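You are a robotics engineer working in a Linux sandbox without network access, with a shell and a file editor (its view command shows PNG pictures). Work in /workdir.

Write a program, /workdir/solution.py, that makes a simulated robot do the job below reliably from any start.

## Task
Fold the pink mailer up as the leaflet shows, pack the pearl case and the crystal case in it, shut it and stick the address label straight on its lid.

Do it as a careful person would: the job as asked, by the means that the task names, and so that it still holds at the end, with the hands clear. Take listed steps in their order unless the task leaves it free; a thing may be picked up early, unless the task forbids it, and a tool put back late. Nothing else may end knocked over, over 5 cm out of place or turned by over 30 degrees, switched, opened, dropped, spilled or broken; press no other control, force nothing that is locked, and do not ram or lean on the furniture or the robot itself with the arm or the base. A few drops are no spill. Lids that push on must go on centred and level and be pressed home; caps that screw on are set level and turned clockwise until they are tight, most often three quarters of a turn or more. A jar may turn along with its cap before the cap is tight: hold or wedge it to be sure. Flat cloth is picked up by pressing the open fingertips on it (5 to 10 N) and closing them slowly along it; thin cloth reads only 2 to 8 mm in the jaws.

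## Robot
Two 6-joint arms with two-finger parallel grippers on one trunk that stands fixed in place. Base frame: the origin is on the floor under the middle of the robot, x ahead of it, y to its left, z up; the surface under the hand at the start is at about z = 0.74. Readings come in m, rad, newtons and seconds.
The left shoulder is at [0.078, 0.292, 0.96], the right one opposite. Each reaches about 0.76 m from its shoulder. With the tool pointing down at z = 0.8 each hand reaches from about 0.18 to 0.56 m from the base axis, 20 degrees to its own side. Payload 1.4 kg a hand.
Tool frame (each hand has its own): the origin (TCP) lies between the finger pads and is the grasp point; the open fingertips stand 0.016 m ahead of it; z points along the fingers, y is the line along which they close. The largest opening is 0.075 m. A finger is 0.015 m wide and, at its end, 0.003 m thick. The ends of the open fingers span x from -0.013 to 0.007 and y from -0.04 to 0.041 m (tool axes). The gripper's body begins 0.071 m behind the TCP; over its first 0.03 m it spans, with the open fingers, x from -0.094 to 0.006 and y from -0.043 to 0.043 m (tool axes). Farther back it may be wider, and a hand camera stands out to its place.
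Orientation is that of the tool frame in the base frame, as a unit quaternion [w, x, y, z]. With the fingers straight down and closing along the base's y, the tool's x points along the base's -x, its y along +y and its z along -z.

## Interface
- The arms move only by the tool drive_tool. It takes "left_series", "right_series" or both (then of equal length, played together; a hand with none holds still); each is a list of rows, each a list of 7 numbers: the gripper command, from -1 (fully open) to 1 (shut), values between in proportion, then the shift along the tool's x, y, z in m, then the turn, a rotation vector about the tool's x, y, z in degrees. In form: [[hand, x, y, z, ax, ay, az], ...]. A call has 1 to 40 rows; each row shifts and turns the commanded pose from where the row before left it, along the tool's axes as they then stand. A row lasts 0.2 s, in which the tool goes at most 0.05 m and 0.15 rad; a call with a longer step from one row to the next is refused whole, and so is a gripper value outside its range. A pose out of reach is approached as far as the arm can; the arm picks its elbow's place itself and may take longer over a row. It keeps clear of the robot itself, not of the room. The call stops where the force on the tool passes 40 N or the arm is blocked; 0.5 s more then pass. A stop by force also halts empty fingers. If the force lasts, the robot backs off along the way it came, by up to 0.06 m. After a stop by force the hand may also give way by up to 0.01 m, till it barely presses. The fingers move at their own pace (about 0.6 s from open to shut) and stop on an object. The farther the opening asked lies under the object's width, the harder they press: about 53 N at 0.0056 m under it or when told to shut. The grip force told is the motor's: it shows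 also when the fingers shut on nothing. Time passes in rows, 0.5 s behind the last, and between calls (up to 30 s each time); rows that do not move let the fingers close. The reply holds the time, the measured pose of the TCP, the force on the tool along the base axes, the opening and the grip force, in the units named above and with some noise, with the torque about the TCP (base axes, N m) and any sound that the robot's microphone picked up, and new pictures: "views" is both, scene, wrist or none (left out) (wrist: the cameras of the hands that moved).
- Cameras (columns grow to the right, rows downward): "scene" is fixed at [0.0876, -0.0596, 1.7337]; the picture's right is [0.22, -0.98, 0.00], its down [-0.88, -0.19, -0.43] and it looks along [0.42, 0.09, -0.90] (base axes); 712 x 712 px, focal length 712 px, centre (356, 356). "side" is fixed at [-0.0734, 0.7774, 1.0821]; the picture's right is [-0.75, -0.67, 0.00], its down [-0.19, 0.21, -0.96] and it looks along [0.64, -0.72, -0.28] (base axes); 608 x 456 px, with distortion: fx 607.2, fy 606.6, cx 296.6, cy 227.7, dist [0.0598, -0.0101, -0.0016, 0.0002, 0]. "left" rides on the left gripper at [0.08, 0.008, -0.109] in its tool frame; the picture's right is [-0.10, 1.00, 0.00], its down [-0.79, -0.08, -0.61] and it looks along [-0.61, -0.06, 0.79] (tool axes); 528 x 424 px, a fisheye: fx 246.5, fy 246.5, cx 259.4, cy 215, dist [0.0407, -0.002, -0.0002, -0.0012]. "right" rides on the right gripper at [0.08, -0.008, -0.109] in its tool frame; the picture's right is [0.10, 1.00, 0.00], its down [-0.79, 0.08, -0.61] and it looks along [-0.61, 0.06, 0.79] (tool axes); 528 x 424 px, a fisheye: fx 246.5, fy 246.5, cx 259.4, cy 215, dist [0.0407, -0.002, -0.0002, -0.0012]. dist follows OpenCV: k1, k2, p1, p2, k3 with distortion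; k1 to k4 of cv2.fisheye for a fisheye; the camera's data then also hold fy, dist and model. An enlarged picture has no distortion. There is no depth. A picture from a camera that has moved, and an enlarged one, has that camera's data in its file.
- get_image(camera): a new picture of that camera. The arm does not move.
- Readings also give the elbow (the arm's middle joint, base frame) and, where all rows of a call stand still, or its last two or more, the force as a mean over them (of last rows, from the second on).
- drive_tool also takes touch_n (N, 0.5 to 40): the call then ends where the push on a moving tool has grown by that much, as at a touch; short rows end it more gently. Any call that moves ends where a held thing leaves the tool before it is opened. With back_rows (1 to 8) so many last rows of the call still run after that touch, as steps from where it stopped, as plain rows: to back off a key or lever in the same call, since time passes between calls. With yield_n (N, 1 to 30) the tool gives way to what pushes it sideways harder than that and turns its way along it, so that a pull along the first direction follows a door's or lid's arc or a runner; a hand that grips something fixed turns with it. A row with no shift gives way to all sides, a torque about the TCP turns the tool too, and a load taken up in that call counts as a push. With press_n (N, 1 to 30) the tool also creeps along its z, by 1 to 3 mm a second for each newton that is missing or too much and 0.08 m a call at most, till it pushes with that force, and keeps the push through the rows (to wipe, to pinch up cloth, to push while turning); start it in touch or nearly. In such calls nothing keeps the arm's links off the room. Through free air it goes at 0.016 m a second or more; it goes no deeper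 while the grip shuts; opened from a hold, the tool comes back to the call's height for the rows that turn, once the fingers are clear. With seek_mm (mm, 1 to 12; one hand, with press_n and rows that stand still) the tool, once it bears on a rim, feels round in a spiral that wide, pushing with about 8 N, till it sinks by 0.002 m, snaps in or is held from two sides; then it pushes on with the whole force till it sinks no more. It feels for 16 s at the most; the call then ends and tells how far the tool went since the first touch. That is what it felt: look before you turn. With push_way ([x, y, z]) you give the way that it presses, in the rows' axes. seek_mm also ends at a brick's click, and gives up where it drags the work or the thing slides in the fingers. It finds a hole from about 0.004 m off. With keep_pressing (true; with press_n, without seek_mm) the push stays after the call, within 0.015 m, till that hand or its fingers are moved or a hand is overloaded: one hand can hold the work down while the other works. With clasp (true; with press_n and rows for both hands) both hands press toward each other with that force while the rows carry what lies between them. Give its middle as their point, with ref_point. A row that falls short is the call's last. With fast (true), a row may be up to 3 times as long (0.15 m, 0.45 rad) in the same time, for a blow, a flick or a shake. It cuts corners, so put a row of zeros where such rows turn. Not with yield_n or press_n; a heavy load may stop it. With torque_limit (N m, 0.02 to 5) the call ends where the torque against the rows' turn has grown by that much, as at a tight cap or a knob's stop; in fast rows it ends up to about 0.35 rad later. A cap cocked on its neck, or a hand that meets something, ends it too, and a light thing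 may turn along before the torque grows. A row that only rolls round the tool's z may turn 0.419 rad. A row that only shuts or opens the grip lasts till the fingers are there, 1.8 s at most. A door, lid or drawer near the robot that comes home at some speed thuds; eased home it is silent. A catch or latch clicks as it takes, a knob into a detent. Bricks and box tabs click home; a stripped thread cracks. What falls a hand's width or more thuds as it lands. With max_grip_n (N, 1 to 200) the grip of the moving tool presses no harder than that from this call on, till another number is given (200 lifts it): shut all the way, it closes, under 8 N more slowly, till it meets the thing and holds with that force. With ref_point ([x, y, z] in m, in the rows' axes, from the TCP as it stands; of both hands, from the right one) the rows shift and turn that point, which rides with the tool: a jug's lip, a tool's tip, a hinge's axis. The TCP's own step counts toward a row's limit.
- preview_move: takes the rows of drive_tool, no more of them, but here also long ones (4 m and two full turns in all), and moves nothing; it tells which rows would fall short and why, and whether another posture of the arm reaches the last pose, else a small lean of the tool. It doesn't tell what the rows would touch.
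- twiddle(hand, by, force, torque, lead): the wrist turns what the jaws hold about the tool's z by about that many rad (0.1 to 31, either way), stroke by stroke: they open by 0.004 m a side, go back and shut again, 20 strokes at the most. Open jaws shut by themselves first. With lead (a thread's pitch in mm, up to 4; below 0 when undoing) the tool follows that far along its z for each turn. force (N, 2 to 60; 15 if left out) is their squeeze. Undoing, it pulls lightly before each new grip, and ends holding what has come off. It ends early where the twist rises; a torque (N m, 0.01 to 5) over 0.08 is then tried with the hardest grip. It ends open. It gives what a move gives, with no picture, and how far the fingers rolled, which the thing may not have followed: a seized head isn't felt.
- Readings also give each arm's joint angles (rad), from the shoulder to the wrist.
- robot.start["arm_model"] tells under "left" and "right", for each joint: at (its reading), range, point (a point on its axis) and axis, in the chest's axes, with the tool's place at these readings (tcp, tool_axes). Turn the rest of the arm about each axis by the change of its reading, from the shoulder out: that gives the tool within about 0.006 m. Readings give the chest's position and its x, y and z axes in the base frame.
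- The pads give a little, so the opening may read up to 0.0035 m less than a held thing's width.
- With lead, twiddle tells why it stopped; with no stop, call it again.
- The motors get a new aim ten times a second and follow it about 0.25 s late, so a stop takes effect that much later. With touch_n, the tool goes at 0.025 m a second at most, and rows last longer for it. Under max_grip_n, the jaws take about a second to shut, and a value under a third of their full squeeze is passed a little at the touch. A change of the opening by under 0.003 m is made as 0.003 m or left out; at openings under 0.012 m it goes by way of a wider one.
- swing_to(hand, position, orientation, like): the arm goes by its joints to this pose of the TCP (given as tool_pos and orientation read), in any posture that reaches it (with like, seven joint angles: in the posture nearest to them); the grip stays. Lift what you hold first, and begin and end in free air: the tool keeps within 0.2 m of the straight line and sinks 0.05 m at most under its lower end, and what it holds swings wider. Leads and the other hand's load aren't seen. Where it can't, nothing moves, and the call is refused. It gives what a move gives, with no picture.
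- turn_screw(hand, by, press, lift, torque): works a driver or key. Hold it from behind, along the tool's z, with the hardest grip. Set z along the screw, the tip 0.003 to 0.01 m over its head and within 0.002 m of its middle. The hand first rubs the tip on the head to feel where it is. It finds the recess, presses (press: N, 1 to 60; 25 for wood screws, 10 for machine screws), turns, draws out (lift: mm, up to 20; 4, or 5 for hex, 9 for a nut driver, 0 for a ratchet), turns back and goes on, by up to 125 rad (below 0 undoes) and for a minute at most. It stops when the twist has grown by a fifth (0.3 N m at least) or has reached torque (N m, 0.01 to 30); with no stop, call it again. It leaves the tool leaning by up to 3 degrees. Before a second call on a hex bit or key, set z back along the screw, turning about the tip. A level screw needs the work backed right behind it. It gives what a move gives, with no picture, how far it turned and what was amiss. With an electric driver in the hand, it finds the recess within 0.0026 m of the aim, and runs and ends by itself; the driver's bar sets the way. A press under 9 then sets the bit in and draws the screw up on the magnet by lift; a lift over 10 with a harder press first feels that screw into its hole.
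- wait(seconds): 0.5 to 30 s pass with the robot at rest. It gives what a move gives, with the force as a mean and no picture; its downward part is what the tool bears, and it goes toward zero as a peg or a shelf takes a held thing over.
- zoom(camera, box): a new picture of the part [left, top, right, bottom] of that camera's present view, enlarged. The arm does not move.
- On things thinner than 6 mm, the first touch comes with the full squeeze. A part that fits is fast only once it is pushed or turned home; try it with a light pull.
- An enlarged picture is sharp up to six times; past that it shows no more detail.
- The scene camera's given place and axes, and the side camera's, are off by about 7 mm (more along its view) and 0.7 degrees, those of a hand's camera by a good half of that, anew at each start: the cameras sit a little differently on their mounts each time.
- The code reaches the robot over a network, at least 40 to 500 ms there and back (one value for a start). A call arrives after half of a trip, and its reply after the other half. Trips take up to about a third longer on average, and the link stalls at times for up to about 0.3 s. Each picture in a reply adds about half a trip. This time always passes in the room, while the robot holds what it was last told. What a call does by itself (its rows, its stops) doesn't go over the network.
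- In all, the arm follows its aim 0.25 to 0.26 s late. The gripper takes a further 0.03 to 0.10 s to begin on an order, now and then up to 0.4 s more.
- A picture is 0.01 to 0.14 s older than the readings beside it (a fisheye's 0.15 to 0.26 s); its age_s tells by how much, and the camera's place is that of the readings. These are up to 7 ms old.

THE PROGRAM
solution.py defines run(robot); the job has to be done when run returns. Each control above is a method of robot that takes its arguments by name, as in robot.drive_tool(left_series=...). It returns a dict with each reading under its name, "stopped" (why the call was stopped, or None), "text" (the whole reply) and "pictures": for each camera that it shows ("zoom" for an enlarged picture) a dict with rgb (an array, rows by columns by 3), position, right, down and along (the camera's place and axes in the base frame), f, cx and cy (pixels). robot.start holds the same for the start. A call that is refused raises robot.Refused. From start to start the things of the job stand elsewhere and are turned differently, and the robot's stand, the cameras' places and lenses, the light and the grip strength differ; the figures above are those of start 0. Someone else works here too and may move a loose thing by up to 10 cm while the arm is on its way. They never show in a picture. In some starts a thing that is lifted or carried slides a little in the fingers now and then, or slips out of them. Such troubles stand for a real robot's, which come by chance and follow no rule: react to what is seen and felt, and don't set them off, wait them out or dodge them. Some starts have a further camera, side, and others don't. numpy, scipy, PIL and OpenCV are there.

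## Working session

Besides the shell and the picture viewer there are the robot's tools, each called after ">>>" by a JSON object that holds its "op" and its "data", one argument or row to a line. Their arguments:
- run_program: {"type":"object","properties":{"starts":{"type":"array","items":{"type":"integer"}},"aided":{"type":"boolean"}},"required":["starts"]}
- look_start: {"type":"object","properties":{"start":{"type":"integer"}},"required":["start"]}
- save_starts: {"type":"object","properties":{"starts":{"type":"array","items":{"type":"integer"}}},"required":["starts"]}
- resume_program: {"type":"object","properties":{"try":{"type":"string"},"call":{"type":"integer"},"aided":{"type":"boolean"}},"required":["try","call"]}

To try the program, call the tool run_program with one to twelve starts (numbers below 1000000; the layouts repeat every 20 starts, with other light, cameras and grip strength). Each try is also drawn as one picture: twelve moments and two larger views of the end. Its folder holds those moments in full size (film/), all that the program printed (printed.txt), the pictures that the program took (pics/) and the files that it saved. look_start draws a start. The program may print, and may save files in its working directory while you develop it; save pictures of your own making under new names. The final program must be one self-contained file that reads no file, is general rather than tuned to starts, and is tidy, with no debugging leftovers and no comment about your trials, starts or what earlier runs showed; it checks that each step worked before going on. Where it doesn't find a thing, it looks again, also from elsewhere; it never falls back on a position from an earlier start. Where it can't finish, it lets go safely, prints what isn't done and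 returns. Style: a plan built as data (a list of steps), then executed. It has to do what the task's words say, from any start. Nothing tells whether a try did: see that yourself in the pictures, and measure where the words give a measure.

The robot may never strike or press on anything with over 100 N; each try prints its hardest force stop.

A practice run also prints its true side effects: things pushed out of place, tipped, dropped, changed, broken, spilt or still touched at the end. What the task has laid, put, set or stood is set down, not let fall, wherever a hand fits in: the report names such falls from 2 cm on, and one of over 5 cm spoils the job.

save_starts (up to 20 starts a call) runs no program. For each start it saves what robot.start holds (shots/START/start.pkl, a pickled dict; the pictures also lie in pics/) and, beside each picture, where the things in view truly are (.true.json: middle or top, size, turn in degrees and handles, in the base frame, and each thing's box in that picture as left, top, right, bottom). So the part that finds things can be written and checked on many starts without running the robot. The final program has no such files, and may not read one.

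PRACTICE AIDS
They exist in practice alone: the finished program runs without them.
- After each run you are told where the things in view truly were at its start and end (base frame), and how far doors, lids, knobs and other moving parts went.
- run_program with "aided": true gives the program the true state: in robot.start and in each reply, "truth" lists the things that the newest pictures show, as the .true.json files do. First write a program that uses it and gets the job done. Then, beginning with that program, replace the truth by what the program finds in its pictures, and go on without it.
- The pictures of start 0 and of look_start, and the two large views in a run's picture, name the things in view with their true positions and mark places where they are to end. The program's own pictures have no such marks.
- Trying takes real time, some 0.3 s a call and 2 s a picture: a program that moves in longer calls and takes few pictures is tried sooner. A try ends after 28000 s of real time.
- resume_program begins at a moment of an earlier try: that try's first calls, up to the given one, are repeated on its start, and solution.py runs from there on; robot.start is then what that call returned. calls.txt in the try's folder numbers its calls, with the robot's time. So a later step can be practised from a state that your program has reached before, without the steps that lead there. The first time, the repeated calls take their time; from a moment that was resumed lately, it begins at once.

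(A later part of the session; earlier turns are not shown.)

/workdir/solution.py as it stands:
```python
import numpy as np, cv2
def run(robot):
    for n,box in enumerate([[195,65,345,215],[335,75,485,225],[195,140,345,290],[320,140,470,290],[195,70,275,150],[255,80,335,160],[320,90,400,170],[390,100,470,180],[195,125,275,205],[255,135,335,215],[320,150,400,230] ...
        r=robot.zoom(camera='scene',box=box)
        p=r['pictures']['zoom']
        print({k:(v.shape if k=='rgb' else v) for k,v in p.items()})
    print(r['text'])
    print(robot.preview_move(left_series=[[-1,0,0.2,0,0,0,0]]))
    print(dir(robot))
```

>>> {"op": "run_program", "data": {
  "starts": [0],
  "aided": true
}}

```text
start 0: the program ran to its end; ended at 3 s after 13 calls; force stops 0; side effects: none; picture: runs/002_start0/film.png
truly, at the start (base frame, m): pink mailer middle [0.447, 0.032, 0.741], turned -81.0 degrees; pearl case middle [0.569, 0.256, 0.748], turned 124.0 degrees; pink mailer inside top [0.451, 0.033, 0.742], turned -81.0 degrees; crystal case middle [0.394, 0.397, 0.748], turned -64.0 degrees; address label middle [0.505, -0.27, 0.815], turned -115.0 degrees; pink mailer right front ear middle [0.386, -0.09, 0.741], turned to -0.0 degrees (shut 90.0, open 0.0); pink mailer front wall middle [0.368, 0.02, 0.741], turned to 0.0 degrees (shut 90.0, open 0.0); pink mailer right outer wall middle [0.465, -0.086, 0.741], turned to -0.0 degrees (shut 90.0, open 0.0); pink mailer right wall top middle [0.469, -0.116, 0.741], turned to 0.0 degrees (shut 90.0, open 0.0); pink mailer right inner wall middle [0.474, -0.145, 0.741], turned to 0.0 degrees (shut 90.0, open 0.0); pink mailer left front ear middle [0.353, 0.131, 0.741], turned to -0.0 degrees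 (shut 90.0, open 0.0); pink mailer right back ear middle [0.541, -0.067, 0.741], turned to 0.0 degrees (shut 90.0, open 0.0); pink mailer left wall top middle [0.424, 0.18, 0.741], turned to 0.0 degrees (shut 90.0, open 0.0); pink mailer left inner wall middle [0.42, 0.209, 0.741], turned to 0.0 degrees (shut 90.0, open 0.0); pink mailer back wall middle [0.525, 0.044, 0.741], turned to -0.0 degrees (shut 90.0, open 0.0); pink mailer left outer wall middle [0.429, 0.15, 0.741], turned to -0.0 degrees (shut 90.0, open 0.0)
truly, at the end (base frame, m): pink mailer middle [0.447, 0.032, 0.741], turned -81.0 degrees; pearl case middle [0.569, 0.256, 0.748], turned 124.0 degrees; pink mailer inside top [0.451, 0.033, 0.742], turned -81.0 degrees; crystal case middle [0.394, 0.397, 0.748], turned -64.0 degrees; address label middle [0.505, -0.27, 0.815], turned -115.0 degrees; pink mailer right front ear middle [0.386, -0.09, 0.741], turned to -0.0 degrees (shut 90.0, open 0.0); pink mailer front wall middle [0.368, 0.02, 0.741], turned to 0.0 degrees (shut 90.0, open 0.0); pink mailer right outer wall middle [0.465, -0.086, 0.741], turned to -0.0 degrees (shut 90.0, open 0.0); pink mailer right wall top middle [0.469, -0.116, 0.741], turned to 0.0 degrees (shut 90.0, open 0.0); pink mailer right inner wall middle [0.474, -0.145, 0.741], turned to 0.0 degrees (shut 90.0, open 0.0); pink mailer left front ear middle [0.353, 0.131, 0.741], turned to -0.0 degrees (shut 90.0, open 0.0); pink mailer right back ear middle [0.541, -0.067, 0.741], turned to 0.0 degrees (shut 90.0, open 0.0); pink mailer left wall top middle [0.424, 0.18, 0.741], turned to 0.0 degrees (shut 90.0, open 0.0); pink mailer left inner wall middle [0.42, 0.209, 0.741], turned to 0.0 degrees (shut 90.0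, open 0.0); pink mailer back wall middle [0.525, 0.044, 0.741], turned to -0.0 degrees (shut 90.0, open 0.0); pink mailer left outer wall middle [0.429, 0.15, 0.741], turned to -0.0 degrees (shut 90.0, open 0.0)
truly, parts that move: pink mailer right front ear turns from 90 (shut) to 0 (open) degrees: -0 at the start, -0 to -0 on the way, -0 at the end; pink mailer front wall turns from 90 (shut) to 0 (open) degrees: 0 at the start, 0 to 0 on the way, 0 at the end; pink mailer right outer wall turns from 90 (shut) to 0 (open) degrees: -0 at the start, -0 to -0 on the way, -0 at the end; pink mailer right wall top turns from 90 (shut) to 0 (open) degrees: 0 at the start, 0 to 0 on the way, 0 at the end; pink mailer right inner wall turns from 90 (shut) to 0 (open) degrees: 0 at the start, 0 to 0 on the way, 0 at the end; pink mailer left front ear turns from 90 (shut) to 0 (open) degrees: -0 at the start, -0 to -0 on the way, -0 at the end; pink mailer right back ear turns from 90 (shut) to 0 (open) degrees: 0 at the start, 0 to 0 on the way, 0 at the end; pink mailer left wall top turns from 90 (shut) to 0 (open) degrees: 0 at the start, 0 to 0 on the way, 0 at the end
ink mailer front wall', 'centre': [0.368, 0.02, 0.741], 'moves': 'turns', 'axis': [-0.15, 0.99, 0.0], 'pivot': [0.395, 0.024, 0.741], 'now': 0.0, 'shut_open': [90.0, 0.0]}, {'name': 'pink mailer right outer wall', 'centre': [0.465, -0.086, 0.741], 'moves': 'turns', 'axis': [-0.99, -0.15, 0.0], 'pivot': [0.461, -0.059, 0.741], 'now': -0.0, 'shut_open': [90.0, 0.0]}, {'name': 'pink mailer right wall top', 'centre': [0.469, -0.116, 0.741], 'moves': 'turns', 'axis': [-0.99, -0.15, 0.0], 'pivot': [0.469, -0.113, 0.741], 'now': 0.0, 'shut_open': [90.0, 0.0]}, {'name': 'pink mailer right inner wall', 'centre':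 [0.474, -0.145, 0.741], 'handles': [[0.477, -0.164, 0.741]], 'moves': 'turns', 'axis': [-0.99, -0.15, 0.0], 'pivot': [0.47, -0.119, 0.741], 'now': 0.0, 'shut_open': [90.0, 0.0]}, {'name': 'pink mailer left front ear', 'centre': [0.353, 0.131, 0.741], 'handles': [[0.354, 0.149, 0.741]], 'moves': 'turns', 'axis': [0.99, 0.15, 0.0], 'pivot': [0.354, 0.108, 0.741], 'now': -0.0, 'shut_open': [90.0, 0.0]}, {'name': 'pink mailer right back ear', 'centre': [0.541, -0.067, 0.741], 'handles': [[0.54, -0.085, 0.741]], 'moves': 'turns', 'axis': [-0.99, -0.15, 0.0], 'pivot': [0.539, -0.044, 0.741], 'now': 0.0, 'shut_open': [90.0, 0.0]}, {'name': 'pink mailer left wall top', 'centre': [0.424, 0.18, 0.741], 'moves': 'turns', 'axis': [0.99, 0.15, 0.0], 'pivot': [0.424, 0.177, 0.741], 'now': 0.0, 'shut_open': [90.0, 0.0]}, {'name': 'pink mailer left inner wall', 'centre': [0.42, 0.209, 0.741], 'handles': [[0.417, 0.228, 0.741]], 'moves': 'turns', 'axis': [0.99, 0.15, 0.0], 'pivot': [0.424, 0.183, 0.741], 'now': 0.0, 'shut_open': [90.0, 0.0]}, {'name': 'pink mailer back wall', 'centre': [0.525, 0.044, 0.741], 'moves': 'turns', 'axis': [0.15, -0.99, 0.0], 'pivot': [0.498, 0.04, 0.741], 'now': -0.0, 'shut_open': [90.0, 0.0]}, {'name': 'pink mailer left outer wall', 'centre': [0.429, 0.15, 0.741], 'moves': 'turns', 'axis': [0.99, 0.15, 0.0], 'pivot': [0.433, 0.123, 0.741], 'now': -0.0, 'shut_open': [90.0, 0.0]}], 'pictures': {}}
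['Refused', '__class__', '__delattr__', '__dict__', '__dir__', '__doc__', '__eq__', '__firstlineno__', '__format__', '__ge__', '__getattr__', '__getattribute__', '__getstate__', '__gt__', '__hash__', '__init__', '__init_subclass__', '__le__', '__lt__', '__module__', '__ne__', '__new__', '__reduce__', '__reduce_ex__', '__repr__', '__setattr__', '__sizeof__', '__static_attributes__', '__str__', '__subclasshook__', '__weakref__', '_answer', '_n', 'start']
```

```bash
cd /workdir; ls runs runs/002_start0 runs/002_start0/pics runs/002_start0/film; cut -c1-400 runs/002_start0/printed.txt | head -40; cat runs/002_start0/calls.txt | cut -c1-200; python3 -c "
import cv2,glob,numpy as np
fs=sorted(glob.glob('runs/002_start0/pics/*zoom*.png'))
ims=[cv2.imread(f) for f in fs]; print([i.shape for i in ims])
a=[cv2.resize(i,(480,480)) for i in ims[4:]]
cv2.imwrite('view/leaf.png',np.vstack([np.hstack(a[:4]),np.hstack(a[4:])]))
cv2.imwrite('view/leaf2.png',np.hstack(ims[2:4]))
"
```

```text
runs:
002_start0

runs/002_start0:
calls.txt
film
film.png
pics
printed.txt
solution.py

runs/002_start0/film:
00_0s.png
01_0s.png
02_0s.png
03_0s.png
04_0s.png
05_0s.png
06_3s.png
07_3s.png
08_3s.png
09_3s.png
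10_3s.png
11_3s.png

runs/002_start0/pics:
000_left.json
000_left.png
000_right.json
000_right.png
000_scene.json
000_scene.png
000_side.json
000_side.png
001_zoom.json
001_zoom.png
002_zoom.json
002_zoom.png
003_zoom.json
003_zoom.png
004_zoom.json
004_zoom.png
005_zoom.json
005_zoom.png
006_zoom.json
006_zoom.png
007_zoom.json
007_zoom.png
008_zoom.json
008_zoom.png
009_zoom.json
009_zoom.png
010_zoom.json
010_zoom.png
011_zoom.json
011_zoom.png
012_zoom.json
012_zoom.png
{'position': array([ 0.0876, -0.0596,  1.7337]), 'right': array([ 0.216 , -0.9764,  0.    ]), 'down': array([-0.8799, -0.1947, -0.4336]), 'along': array([ 0.4233,  0.0937, -0.9011]), 'f': 3378.6, 'cx': 764.2, 'cy': 1381.3, 'age_s': 0.084, 'rgb': (712, 712, 3)}
{'position': array([ 0.0876, -0.0596,  1.7337]), 'right': array([ 0.216 , -0.9764,  0.    ]), 'down': array([-0.8799, -0.1947, -0.4336]), 'along': array([ 0.4233,  0.0937, -0.9011]), 'f': 3378.6, 'cx': 99.7, 'cy': 1333.8, 'age_s': 0.094, 'rgb': (712, 712, 3)}
{'position': array([ 0.0876, -0.0596,  1.7337]), 'right': array([ 0.216 , -0.9764,  0.    ]), 'down': array([-0.8799, -0.1947, -0.4336]), 'along': array([ 0.4233,  0.0937, -0.9011]), 'f': 3378.6, 'cx': 764.2, 'cy': 1025.3, 'age_s': 0.08, 'rgb': (712, 712, 3)}
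{'position': array([ 0.0876, -0.0596,  1.7337]), 'right': array([ 0.216 , -0.9764,  0.    ]), 'down': array([-0.8799, -0.1947, -0.4336]), 'along': array([ 0.4233,  0.0937, -0.9011]), 'f': 3378.6, 'cx': 170.9, 'cy': 1025.3, 'age_s': 0.066, 'rgb': (712, 712, 3)}
{'position': array([ 0.0876, -0.0596,  1.7337]), 'right': array([ 0.216 , -0.9764,  0.    ]), 'down': array([-0.8799, -0.1947, -0.4336]), 'along': array([ 0.4233,  0.0937, -0.9011]), 'f': 6334.9, 'cx': 1432.9, 'cy': 2545.4, 'age_s': 0.086, 'rgb': (712, 712, 3)}
{'position': array([ 0.0876, -0.0596,  1.7337]), 'right': array([ 0.216 , -0.9764,  0.    ]), 'down': array([-0.8799, -0.1947, -0.4336]), 'along': array([ 0.4233,  0.0937, -0.9011]), 'f': 6334.9, 'cx': 898.9, 'cy': 2456.4, 'age_s': 0.092, 'rgb': (712, 712, 3)}
{'position': array([ 0.0876, -0.0596,  1.7337]), 'right': array([ 0.216 , -0.9764,  0.    ]), 'down': array([-0.8799, -0.1947, -0.4336]), 'along': array([ 0.4233,  0.0937, -0.9011]), 'f': 6334.9, 'cx': 320.4, 'cy': 2367.4, 'age_s': 0.068, 'rgb': (712, 712, 3)}
{'position': array([ 0.0876, -0.0596,  1.7337]), 'right': array([ 0.216 , -0.9764,  0.    ]), 'down': array([-0.8799, -0.1947, -0.4336]), 'along': array([ 0.4233,  0.0937, -0.9011]), 'f': 6334.9, 'cx': -302.6, 'cy': 2278.4, 'age_s': 0.088, 'rgb': (712, 712, 3)}
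{'position': array([ 0.0876, -0.0596,  1.7337]), 'right': array([ 0.216 , -0.9764,  0.    ]), 'down': array([-0.8799, -0.1947, -0.4336]), 'along': array([ 0.4233,  0.0937, -0.9011]), 'f': 6334.9, 'cx': 1432.9, 'cy': 2055.9, 'age_s': 0.084, 'rgb': (712, 712, 3)}
{'position': array([ 0.0876, -0.0596,  1.7337]), 'right': array([ 0.216 , -0.9764,  0.    ]), 'down': array([-0.8799, -0.1947, -0.4336]), 'along': array([ 0.4233,  0.0937, -0.9011]), 'f': 6334.9, 'cx': 898.9, 'cy': 1966.9, 'age_s': 0.094, 'rgb': (712, 712, 3)}
{'position': array([ 0.0876, -0.0596,  1.7337]), 'right': array([ 0.216 , -0.9764,  0.    ]), 'down': array([-0.8799, -0.1947, -0.4336]), 'along': array([ 0.4233,  0.0937, -0.9011]), 'f': 6334.9, 'cx': 320.4, 'cy': 1833.4, 'age_s': 0.094, 'rgb': (712, 712, 3)}
{'position': array([ 0.0876, -0.0596,  1.7337]), 'right': array([ 0.216 , -0.9764,  0.    ]), 'down': array([-0.8799, -0.1947, -0.4336]), 'along': array([ 0.4233,  0.0937, -0.9011]), 'f': 6334.9, 'cx': -258.1, 'cy': 1744.4, 'age_s': 0.07, 'rgb': (712, 712, 3)}
8.90 times; it has an f, cx and cy of its own
{'stopped': None, 'text': 'every row is in reach', 'every row is in reach': '', 'truth': [{'name': 'pink mailer', 'centre': [0.447, 0.032, 0.741], 'size': [0.184, 0.104, 0.002], 'yaw': -81.0, 'tilt': 0, 'foot_top_z': [0.74, 0.742]}, {'name': 'pearl case', 'centre': [0.569, 0.256, 0.748], 'size': [0.07, 0.042, 0.016], 'yaw': 124.0, 'tilt': 0, 'foot_top_z': [0.74, 0.756]}, {'name': 'pink mailer insi
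['Refused', '__class__', '__delattr__', '__dict__', '__dir__', '__doc__', '__eq__', '__firstlineno__', '__format__', '__ge__', '__getattr__', '__getattribute__', '__getstate__', '__gt__', '__hash__', '__init__', '__init_subclass__', '__le__', '__lt__', '__module__', '__ne__', '__new__', '__reduce__', '__reduce_ex__', '__repr__', '__setattr__', '__sizeof__', '__static_attributes__', '__str__', '__s
1 0.1 s zoom
2 0.3 s zoom
3 0.5 s zoom
4 0.9 s zoom
5 1.2 s zoom
6 1.4 s zoom
7 1.6 s zoom
8 1.8 s zoom
9 2.1 s zoom
10 2.3 s zoom
11 2.5 s zoom
12 2.7 s zoom
13 2.9 s preview_move
[(712, 712, 3), (712, 712, 3), (712, 712, 3), (712, 712, 3), (712, 712, 3), (712, 712, 3), (712, 712, 3), (712, 712, 3), (712, 712, 3), (712, 712, 3), (712, 712, 3), (712, 712, 3)]
```

View /workdir/view/leaf.png

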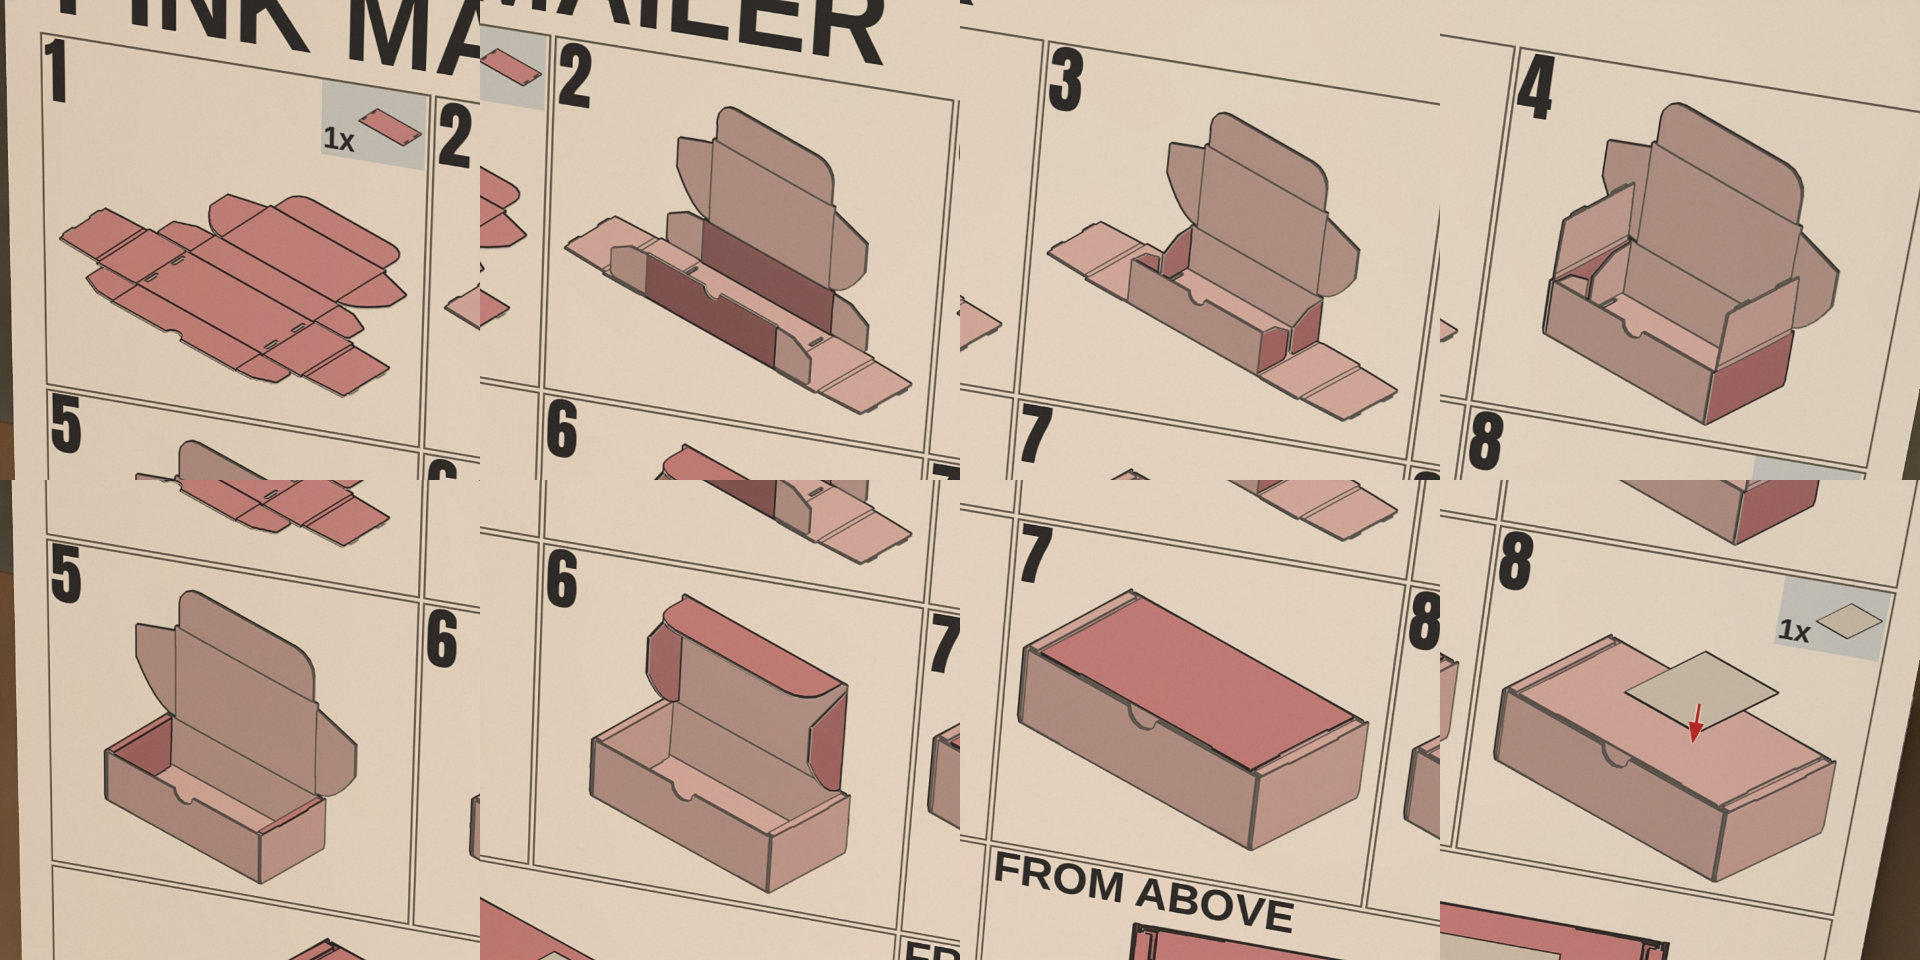

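View /workdir/view/leaf2.png

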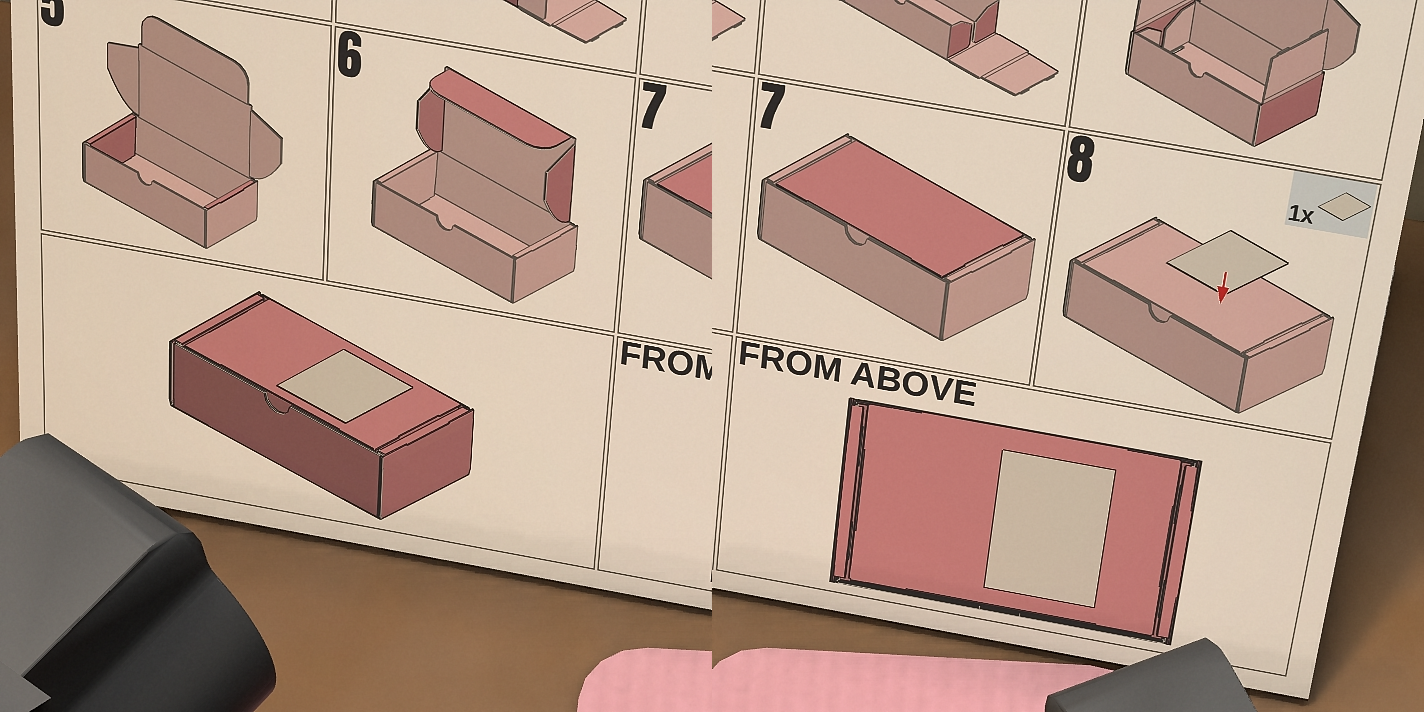

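View /workdir/runs/002_start0/film.png

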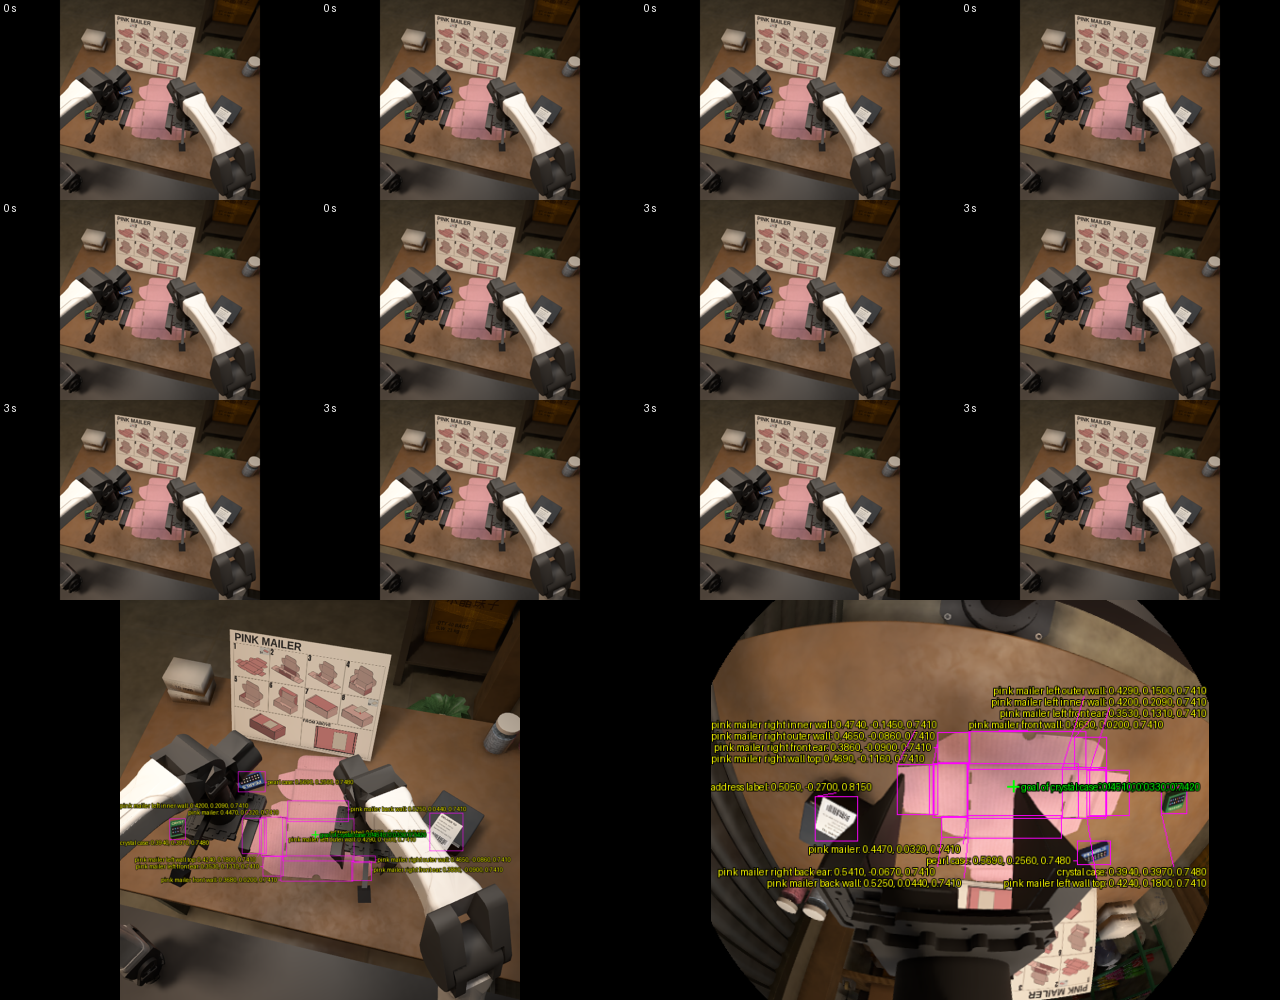

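```bash
cd /workdir; python3 - <<'E'
import json,glob,numpy as np,pickle
acc={}
for i in range(20):
    T={}
    for f in glob.glob(f'/workdir/shots/{i}/pics/*.true.json'):
        for t in json.load(open(f))['things']: T[t['name']]=t
    m=T['pink mailer']; c=np.array(m['centre'])
    # better yaw from pivots
    a=np.array(T['pink mailer right inner wall']['pivot']) if 'pink mailer right inner wall' in T else None
    b=np.array(T['pink mailer left inner wall']['pivot']) if 'pink mailer left inner wall' in T else None
    y=np.radians(m['yaw'])
    if a is not None and b is not None: y=np.arctan2(*(a-b)[[1,0]])
    R=np.array([[np.cos(y),np.sin(y)],[-np.sin(y),np.cos(y)]])
    for n,t in T.items():
        if n.startswith('pink'):
            for k in ('centre','pivot','top'):
                if k in t: acc.setdefault((n,k),[]).append(R@(np.array(t[k])-c)[:2])
            if 'handles' in t: acc.setdefault((n,'h'),[]).append(R@(np.array(t['handles'][0])-c)[:2])
        else: acc.setdefault((n,'x'),[]).append([0,0])
    s=pickle.load(open(f'shots/{i}/start.pkl','rb'))
    p=s['pictures']
    print(i,'scene',p['scene']['position'],p['scene']['f'],'side',p['side']['position'],p['side']['f'],p['left']['f'],p['left'].get('model'),s['left_tool_pos'],s['right_tool_pos'])
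for k in sorted(acc): print(k,len(acc[k]),np.round(np.mean(acc[k],0)*1000,1))
E
```

```text
0 scene [ 0.0876 -0.0596  1.7337] 711.8 side [-0.0734  0.7774  1.0821] 607.2 246.5 fisheye [0.2847, 0.1752, 1.0251] [0.3258, -0.0786, 0.9558]
1 scene [ 0.2468 -0.0468  1.8322] 529.8 side [-0.2123  1.0708  1.1665] 607.2 246.5 fisheye [0.2934, 0.411, 0.9986] [0.3201, -0.2313, 0.9557]
2 scene [ 0.5621 -0.1827  1.7971] 557.8 side [0.6272 0.6713 1.2291] 561.5 246.5 fisheye [0.2722, -0.0201, 0.9772] [0.2744, -0.2836, 1.0232]
3 scene [0.0946 0.3344 2.0567] 882.9 side [0.0973 0.8548 1.082 ] 553.3 246.5 fisheye [0.3385, 0.2034, 0.9557] [0.3181, -0.0984, 0.9558]
4 scene [ 0.6273 -0.0571  1.7788] 621.7 side [0.2166 0.8587 1.208 ] 607.2 246.5 fisheye [0.2932, 0.1601, 1.0179] [0.2695, -0.0476, 0.9995]
5 scene [0.0169 0.0583 1.7127] 787.5 side [-0.0219  1.0941  1.2603] 607.2 246.5 fisheye [0.3319, 0.2151, 0.9556] [0.3077, -0.1286, 0.9811]
6 scene [0.1828 0.0145 1.7781] 544.3 side [0.9411 0.5513 1.1645] 528.2 246.5 fisheye [0.3169, 0.1078, 0.9786] [0.3404, -0.1997, 0.9557]
7 scene [ 0.6005 -0.3019  1.7227] 678.7 side [0.1073 0.6888 1.0432] 557.7 246.5 fisheye [0.274, 0.0049, 0.9556] [0.3166, -0.2354, 0.9963]
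8 scene [ 0.2745 -0.0592  1.7635] 610.3 side [-0.2283  0.9928  1.3004] 607.2 246.5 fisheye [0.3561, 0.2562, 0.9558] [0.3249, -0.077, 0.9559]
9 scene [ 0.0354 -0.0578  2.1232] 874.4 side [0.3108 0.8627 1.0567] 509.4 246.5 fisheye [0.2918, 0.1633, 0.9961] [0.2686, -0.0532, 0.981]
10 scene [-0.0145 -0.0591  2.0952] 965.8 side [0.1047 0.721  1.2349] 509.9 246.5 fisheye [0.3038, 0.1377, 1.0155] [0.3061, -0.133, 0.9559]
11 scene [0.1691 0.0168 1.7975] 599.1 side [0.5396 0.8324 1.1992] 591.8 246.5 fisheye [0.2884, 0.1696, 0.9984] [0.3107, -0.1231, 0.9558]
12 scene [0.1349 0.0107 1.8002] 661.7 side [0.356  0.852  1.0493] 508.8 246.5 fisheye [0.3489, 0.1849, 0.9559] [0.2573, -0.0904, 0.9989]
13 scene [0.1525 0.1838 1.8034] 580.9 side [-0.017   1.1754  1.1416] 607.2 246.5 fisheye [0.2672, 0.4537, 0.9547] [0.3094, -0.1256, 0.9851]
14 scene [0.2734 0.0554 1.8189] 659.0 side [0.1727 0.8547 1.0902] 607.2 246.5 fisheye [0.2889, 0.1674, 1.0204] [0.3257, -0.0769, 0.9558]
15 scene [ 0.214  -0.1294  1.7317] 692.9 side [0.1181 0.8199 1.0513] 607.2 246.5 fisheye [0.3166, 0.2364, 1.0108] [0.3224, -0.0904, 0.9557]
16 scene [ 0.199  -0.1554  1.7842] 580.3 side [0.2331 0.8159 1.0904] 539.4 246.5 fisheye [0.3018, 0.1428, 0.9807] [0.3186, -0.0969, 0.9562]
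17 scene [-0.0203  0.1697  1.7154] 586.3 side [0.1746 0.8121 1.1576] 456.8 246.5 fisheye [0.3103, 0.1234, 0.9557] [0.3045, -0.1369, 0.9553]
18 scene [ 0.1775 -0.038   1.7239] 793.1 side [0.0116 0.7572 1.0704] 607.2 246.5 fisheye [0.3062, 0.1327, 1.0166] [0.3096, -0.126, 0.9557]
19 scene [ 0.0761 -0.2184  2.1014] 978.1 side [0.1684 0.825  1.1775] 534.7 246.5 fisheye [0.3113, 0.2406, 0.9803] [0.2702, -0.0447, 1.0046]
('address label', 'x') 20 [0. 0.]
('crystal case', 'x') 20 [0. 0.]
('label feeder', 'x') 1 [0. 0.]
('pearl case', 'x') 20 [0. 0.]
('pink mailer', 'centre') 20 [0. 0.]
('pink mailer back wall', 'centre') 16 [-0.2 79.6]
('pink mailer back wall', 'pivot') 16 [-0.1 52.4]
('pink mailer front wall', 'centre') 14 [  0.2 -79.1]
('pink mailer front wall', 'pivot') 14 [  0.1 -52.5]
('pink mailer inside', 'top') 20 [-0.1  4. ]
('pink mailer left back ear', 'centre') 10 [-112.    77.7]
('pink mailer left back ear', 'h') 10 [-129.6   73.7]
('pink mailer left back ear', 'pivot') 10 [-89.3  79.8]
('pink mailer left front ear', 'centre') 12 [-111.8  -78.2]
('pink mailer left front ear', 'h') 12 [-129.4  -74.4]
('pink mailer left front ear', 'pivot') 12 [-88.9 -80.3]
('pink mailer left inner wall', 'centre') 13 [-179.2   -0.3]
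('pink mailer left inner wall', 'h') 13 [-198.    -0.5]
('pink mailer left inner wall', 'pivot') 13 [-152.2   -0.4]
('pink mailer left lid wing', 'centre') 6 [-102.7  158.3]
('pink mailer left lid wing', 'h') 6 [-120.9  169.2]
('pink mailer left lid wing', 'pivot') 6 [-82.7 156. ]
('pink mailer left outer wall', 'centre') 16 [-1.194e+02 -1.000e-01]
('pink mailer left outer wall', 'pivot') 16 [-91.9  -0.3]
('pink mailer left wall top', 'centre') 13 [-149.5   -0.4]
('pink mailer left wall top', 'pivot') 13 [-146.5   -0.4]
('pink mailer lid', 'centre') 12 [ -0.2 157.6]
('pink mailer lid', 'pivot') 12 [ -0.2 106.6]
('pink mailer right back ear', 'centre') 17 [111.8  78. ]
('pink mailer right back ear', 'h') 17 [129.4  74.2]
('pink mailer right back ear', 'pivot') 17 [89.2 80.2]
('pink mailer right front ear', 'centre') 17 [112.  -77.9]
('pink mailer right front ear', 'h') 17 [129.5 -74.1]
('pink mailer right front ear', 'pivot') 17 [ 89.3 -80.1]
('pink mailer right inner wall', 'centre') 15 [179.1   0.3]
('pink mailer right inner wall', 'h') 15 [1.981e+02 1.000e-01]
('pink mailer right inner wall', 'pivot') 15 [152.5   0. ]
('pink mailer right lid wing', 'centre') 15 [102.  158.9]
('pink mailer right lid wing', 'h') 15 [120.  169.7]
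('pink mailer right lid wing', 'pivot') 15 [ 82.1 156.6]
('pink mailer right outer wall', 'centre') 20 [1.197e+02 1.000e-01]
('pink mailer right outer wall', 'pivot') 20 [92.   0.1]
('pink mailer right wall top', 'centre') 18 [149.6   0.2]
('pink mailer right wall top', 'pivot') 18 [146.7   0.3]
('pink mailer tuck flap', 'centre') 5 [ -0.7 232.2]
('pink mailer tuck flap', 'h') 5 [ -1.  248.2]
('pink mailer tuck flap', 'pivot') 5 [ -1.1 208. ]
```

```bash
mkdir -p /workdir/dev && cd /workdir/dev && cat > lib0.py <<'E'
import numpy as np, cv2, pickle, time
from scipy.spatial.transform import Rotation as Rot, Slerp
np.set_printoptions(precision=4,suppress=True,linewidth=200)
def rot(v): return Rot.from_rotvec(np.asarray(v,float)).as_matrix()
def rvec(R): return Rot.from_matrix(R).as_rotvec()
def q2R(q): return Rot.from_quat([q[1],q[2],q[3],q[0]]).as_matrix()
def R2q(R):
    x,y,z,w=Rot.from_matrix(R).as_quat(); return [float(w),float(x),float(y),float(z)]
def Rx(d): return rot([np.radians(d),0,0])
def Ry(d): return rot([0,np.radians(d),0])
def Rz(d): return rot([0,0,np.radians(d)])
DOWN=np.diag([-1.,1,-1])
class Bot:
    def __init__(s,robot):
        s.r=robot; s.last=robot.start; s.cmd={}; s.grip={}; s.log=[]
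        for h in ('left','right'):
            s.cmd[h]=s.pose(h); s.grip[h]=1-2*s.last[h+'_finger_gap']/0.075
            s.grip[h]=float(np.clip(s.grip[h],-1,1))
    def pose(s,h): return np.array(s.last[h+'_tool_pos']),q2R(s.last[h+'_orientation'])
    def take(s,r):
        s.last={**s.last,**r}; s.log.append({k:v for k,v in r.items() if k!='pictures'}); return r
    def rows(s,h,path,step=0.03,turn=0.13):
        p,R=s.cmd[h]; out=[]; g=s.grip[h]
        for w in path:
            p1=np.array(w[0],float); R1=R if w[1] is None else w[1]
            if len(w)>2: g=w[2]
            a=rvec(R.T@R1); n=max(1,int(np.ceil(max(np.linalg.norm(p1-p)/step,np.linalg.norm(a)/turn))))
            d=(p1-p)/n
            for i in range(n):
                out.append([float(g),*map(float,R.T@d),*map(float,np.degrees(a/n))]); p=p+d; R=R@rot(a/n)
        return out,(p,R),g
    def go(s,left=None,right=None,step=0.03,turn=0.13,hold=0,**kw):
        S={}
        for h,path in (('left',left),('right',right)):
            if path is not None: S[h]=s.rows(h,path,step,turn)
        n=max(len(v[0]) for v in S.values())+hold
        rows={h:v[0]+[[v[2],0,0,0,0,0,0]]*(n-len(v[0])) for h,v in S.items()}
        for i in range(0,n,40):
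            r=s.take(s.r.drive_tool(**{h+'_series':v[i:i+40] for h,v in rows.items()},**kw))
            if r['stopped']: break
        for h,v in S.items(): s.cmd[h]=v[1]; s.grip[h]=v[2]
        return r
    def show(s,h,tag=''):
        p,R=s.pose(h); pc,Rc=s.cmd[h]
        print(tag,h,'t',s.last['time'],'p',p,'err',np.round((p-pc)*1000,1),'rot',np.round(np.degrees(rvec(R@Rc.T)),1),'F',s.last[h+'_ft_force'],'gap',s.last[h+'_finger_gap'],'stop',s.last['stopped'])
    def zoomat(s,cam,P,half):
        c=s.last['pictures'].get(cam) if cam in s.last['pictures'] and cam not in ('scene','side') else s.cams[cam]
        u=project(c,np.array([P]))[0]
        return s.r.zoom(camera=cam,box=[int(u[0]-half),int(u[1]-half),int(u[0]+half),int(u[1]+half)])['pictures']['zoom']
def project(c,P):
    Q=(np.asarray(P)-c['position'])@np.array([c['right'],c['down'],c['along']]).T
    x=Q[:,:2]/Q[:,2:]
    if c.get('model')=='fisheye':
        r=np.hypot(Q[:,0],Q[:,1]); t=np.arctan2(r,Q[:,2]); k=c['dist']
        x=Q[:,:2]*(t*(1+k[0]*t**2+k[1]*t**4+k[2]*t**6+k[3]*t**8)/np.maximum(r,1e-9))[:,None]
    elif c.get('model')=='radial':
        k=c['dist']; r2=(x**2).sum(1); a,b=x.T
        f=1+k[0]*r2+k[1]*r2**2+k[4]*r2**3
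        x=np.stack([a*f+2*k[2]*a*b+k[3]*(r2+2*a*a),b*f+k[2]*(r2+2*b*b)+2*k[3]*a*b],1)
    return x*[c['f'],c.get('fy',c['f'])]+[c['cx'],c['cy']]
E
cat > e1.py <<'E'
def run(robot):
    b=Bot(robot); b.cams=robot.start['pictures']
    t=time.time()
    r=b.go(left=[([0.28,0.42,0.98],DOWN)],right=[([0.25,-0.45,0.98],DOWN)],views='scene'); print(r['text']); print(time.time()-t)
    b.show('left'); b.show('right')
    for i in range(3):
        b.go(left=[(b.cmd['left'][0],None)]); b.show('left')
    M=np.array([0.447,0.032,0.741]); R=Rz(-81.3)
    b.zoomat('scene',M+R@[0,0.07,0],160)
    for x,y in [(-0.14,0),(0.14,0),(-0.07,-0.06),(0.07,-0.06),(-0.07,0.08),(0.07,0.08),(-0.07,0.2),(0.07,0.2)]:
        b.zoomat('scene',M+R@[x,y,0],60)
    b.zoomat('side',[0.505,-0.27,0.79],50)
    b.zoomat('scene',[0.505,-0.27,0.79],60)
    # fingers before the side camera
    P=np.array([0.26,0.40,0.88])
    for yaw,g in ((-48,-1),(-48,1),(42,1),(42,-1)):
        b.go(left=[(P,Rz(yaw)@DOWN,g)],hold=4); b.show('left')
        b.zoomat('side',P+[0,0,0.04],110)
        b.zoomat('side',P,45)
    r=b.go(left=[(P,DOWN,1)],hold=4,views='wrist')
    robot.zoom(camera='left',box=[200,140,320,260])
    print(time.time()-t, b.last['time'])
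E
cat > /workdir/dev/mk <<'E'
#!/bin/bash
cd /workdir/dev; cat "$@" > /workdir/solution.py; python3 -m py_compile /workdir/solution.py && echo built; rm -rf /workdir/__pycache__
E
chmod +x mk; ./mk lib0.py e1.py
```

```text
built
```

>>> {"op": "run_program", "data": {
  "starts": [0],
  "aided": true
}}

```text
start 0: the program ran to its end; ended at 24 s after 29 calls; force stops 0; side effects: none; picture: runs/003_start0/film.png
truly, at the start (base frame, m): pink mailer middle [0.447, 0.032, 0.741], turned -81.0 degrees; pearl case middle [0.569, 0.256, 0.748], turned 124.0 degrees; pink mailer inside top [0.451, 0.033, 0.742], turned -81.0 degrees; crystal case middle [0.394, 0.397, 0.748], turned -64.0 degrees; address label middle [0.505, -0.27, 0.815], turned -115.0 degrees; pink mailer right front ear middle [0.386, -0.09, 0.741], turned to -0.0 degrees (shut 90.0, open 0.0); pink mailer front wall middle [0.368, 0.02, 0.741], turned to 0.0 degrees (shut 90.0, open 0.0); pink mailer right outer wall middle [0.465, -0.086, 0.741], turned to -0.0 degrees (shut 90.0, open 0.0); pink mailer right wall top middle [0.469, -0.116, 0.741], turned to 0.0 degrees (shut 90.0, open 0.0); pink mailer right inner wall middle [0.474, -0.145, 0.741], turned to 0.0 degrees (shut 90.0, open 0.0); pink mailer left front ear middle [0.353, 0.131, 0.741], turned to -0.0 degrees (shut 90.0, open 0.0); pink mailer right back ear middle [0.541, -0.067, 0.741], turned to 0.0 degrees (shut 90.0, open 0.0); pink mailer left wall top middle [0.424, 0.18, 0.741], turned to 0.0 degrees (shut 90.0, open 0.0); pink mailer left inner wall middle [0.42, 0.209, 0.741], turned to 0.0 degrees (shut 90.0, open 0.0); pink mailer back wall middle [0.525, 0.044, 0.741], turned to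 -0.0 degrees (shut 90.0, open 0.0); pink mailer left outer wall middle [0.429, 0.15, 0.741], turned to -0.0 degrees (shut 90.0, open 0.0)
truly, at the end (base frame, m): pink mailer middle [0.447, 0.032, 0.741], turned -81.0 degrees; pearl case middle [0.569, 0.256, 0.748], turned 124.0 degrees; pink mailer inside top [0.451, 0.033, 0.742], turned -81.0 degrees; crystal case middle [0.394, 0.397, 0.748], turned -64.0 degrees; address label middle [0.505, -0.27, 0.815], turned -115.0 degrees; pink mailer left inner wall middle [0.42, 0.209, 0.741], turned to 0.0 degrees (shut 90.0, open 0.0); pink mailer left wall top middle [0.424, 0.18, 0.741], turned to 0.0 degrees (shut 90.0, open 0.0); pink mailer left front ear middle [0.353, 0.131, 0.741], turned to -0.0 degrees (shut 90.0, open 0.0); pink mailer left outer wall middle [0.429, 0.15, 0.741], turned to -0.0 degrees (shut 90.0, open 0.0); pink mailer left back ear middle [0.507, 0.154, 0.741], turned to 0.0 degrees (shut 90.0, open 0.0); label feeder middle [0.544, -0.288, 0.777], turned -115.0 degrees; pink mailer front wall middle [0.368, 0.02, 0.741], turned to 0.0 degrees (shut 90.0, open 0.0); pink mailer left lid wing middle [0.588, 0.157, 0.741], turned to 0.0 degrees (shut 90.0, open 0.0); pink mailer right inner wall middle [0.474, -0.145, 0.741], turned to 0.0 degrees (shut 90.0, open 0.0); pink mailer right front ear middle [0.386, -0.09, 0.741], turned to -0.0 degrees (shut 90.0, open 0.0)
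truly, parts that move: pink mailer right front ear turns from 90 (shut) to 0 (open) degrees: -0 at the start, -0 to -0 on the way, -0 at the end; pink mailer front wall turns from 90 (shut) to 0 (open) degrees: 0 at the start, 0 to 0 on the way, 0 at the end; pink mailer right outer wall turns from 90 (shut) to 0 (open) degrees: -0 at the start, -0 to -0 on the way, -0 at the end; pink mailer right wall top turns from 90 (shut) to 0 (open) degrees: 0 at the start, 0 to 0 on the way, 0 at the end; pink mailer right inner wall turns from 90 (shut) to 0 (open) degrees: 0 at the start, 0 to 0 on the way, 0 at the end; pink mailer left front ear turns from 90 (shut) to 0 (open) degrees: -0 at the start, -0 to -0 on the way, -0 at the end; pink mailer right back ear turns from 90 (shut) to 0 (open) degrees: 0 at the start, 0 to 0 on the way, 0 at the end; pink mailer left wall top turns from 90 (shut) to 0 (open) degrees: 0 at the start, 0 to 0 on the way, 0 at the end
time: 3.2
left_tool_pos: [0.2784, 0.4201, 0.979]
left_orientation: [-0.002, 0.001, 1.0, 0.004]
left_ft_force: [-0.8, -0.1, -0.5]
left_wrist_torque: [0.01, 0.0, 0.0]
left_finger_gap: 0.075
left_grasp_force: 0.1
left_joint angles: [-0.426, 0.061, 0.0, 1.766, 1.312, 1.578, -0.426]
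left_elbow: [0.0931, 0.3152, 1.2229]
right_tool_pos: [0.2499, -0.4512, 0.9798]
right_orientation: [-0.001, 0.001, 1.0, -0.002]
right_ft_force: [-1.6, 1.7, -0.2]
right_wrist_torque: [-0.01, 0.0, 0.01]
right_finger_gap: 0.075
right_grasp_force: 0.0
right_joint angles: [-0.572, 0.024, 0.0, 1.801, 1.316, 1.574, -0.571]
right_elbow: [0.0819, -0.3139, 1.2239]
left joints allow a turn about the tool's z of: [1.571, -2.618]
right joints allow a turn about the tool's z of: [2.793, -1.396]
chest position: [-0.0001, -0.0, 0.96]
chest axes: [[1.0, 0.0, 0.0], [0.0, 1.0, 0.0], [0.0, 0.0, 1.0]]
1.6025488376617432
 left t 3.2 p [0.2784 0.4201 0.979 ] err [-1.6  0.1 -1. ] rot [ 0.5  0.2 -0.1] F [-0.8, -0.1, -0.5] gap 0.075 stop None
 right t 3.2 p [ 0.2499 -0.4512  0.9798] err [-0.1 -1.2 -0.2] rot [-0.2  0.1 -0.1] F [-1.6, 1.7, -0.2] gap 0.075 stop None
 left t 4.1 p [0.2784 0.4201 0.979 ] err [-1.6  0.1 -1. ] rot [ 0.5  0.1 -0.1] F [-1.8, -0.3, 0.0] gap 0.075 stop None
 left t 5.0 p [0.2784 0.4202 0.979 ] err [-1.6  0.2 -1. ] rot [ 0.5  0.1 -0.1] F [-0.7, -0.2, -0.9] gap 0.075 stop None
 left t 5.8 p [0.2784 0.4202 0.979 ] err [-1.6  0.2 -1. ] rot [ 0.5  0.1 -0.1] F [-0.4, -1.0, 0.4] gap 0.075 stop None
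 left t 11.0 p [0.2603 0.3998 0.8805] err [ 0.3 -0.2  0.5] rot [ 0.1 -0.   0.1] F [0.5, 0.2, 0.3] gap 0.075 stop None
 left t 13.4 p [0.2604 0.3996 0.8801] err [ 0.4 -0.4  0.1] rot [ 0.2 -0.1  0.2] F [0.2, -0.4, 0.6] gap 0.0 stop None
 left t 17.9 p [0.2598 0.4003 0.8796] err [-0.2  0.3 -0.4] rot [ 0.1  0.3 -0.3] F [-0.4, 0.2, 0.0] gap 0.0 stop None
 left t 20.3 p [0.2598 0.4004 0.8802] err [-0.2  0.4  0.2] rot [ 0.3 -0.  -0.1] F [-0.5, -1.9, 0.3] gap 0.0749 stop None
17.827912092208862 23.4
```

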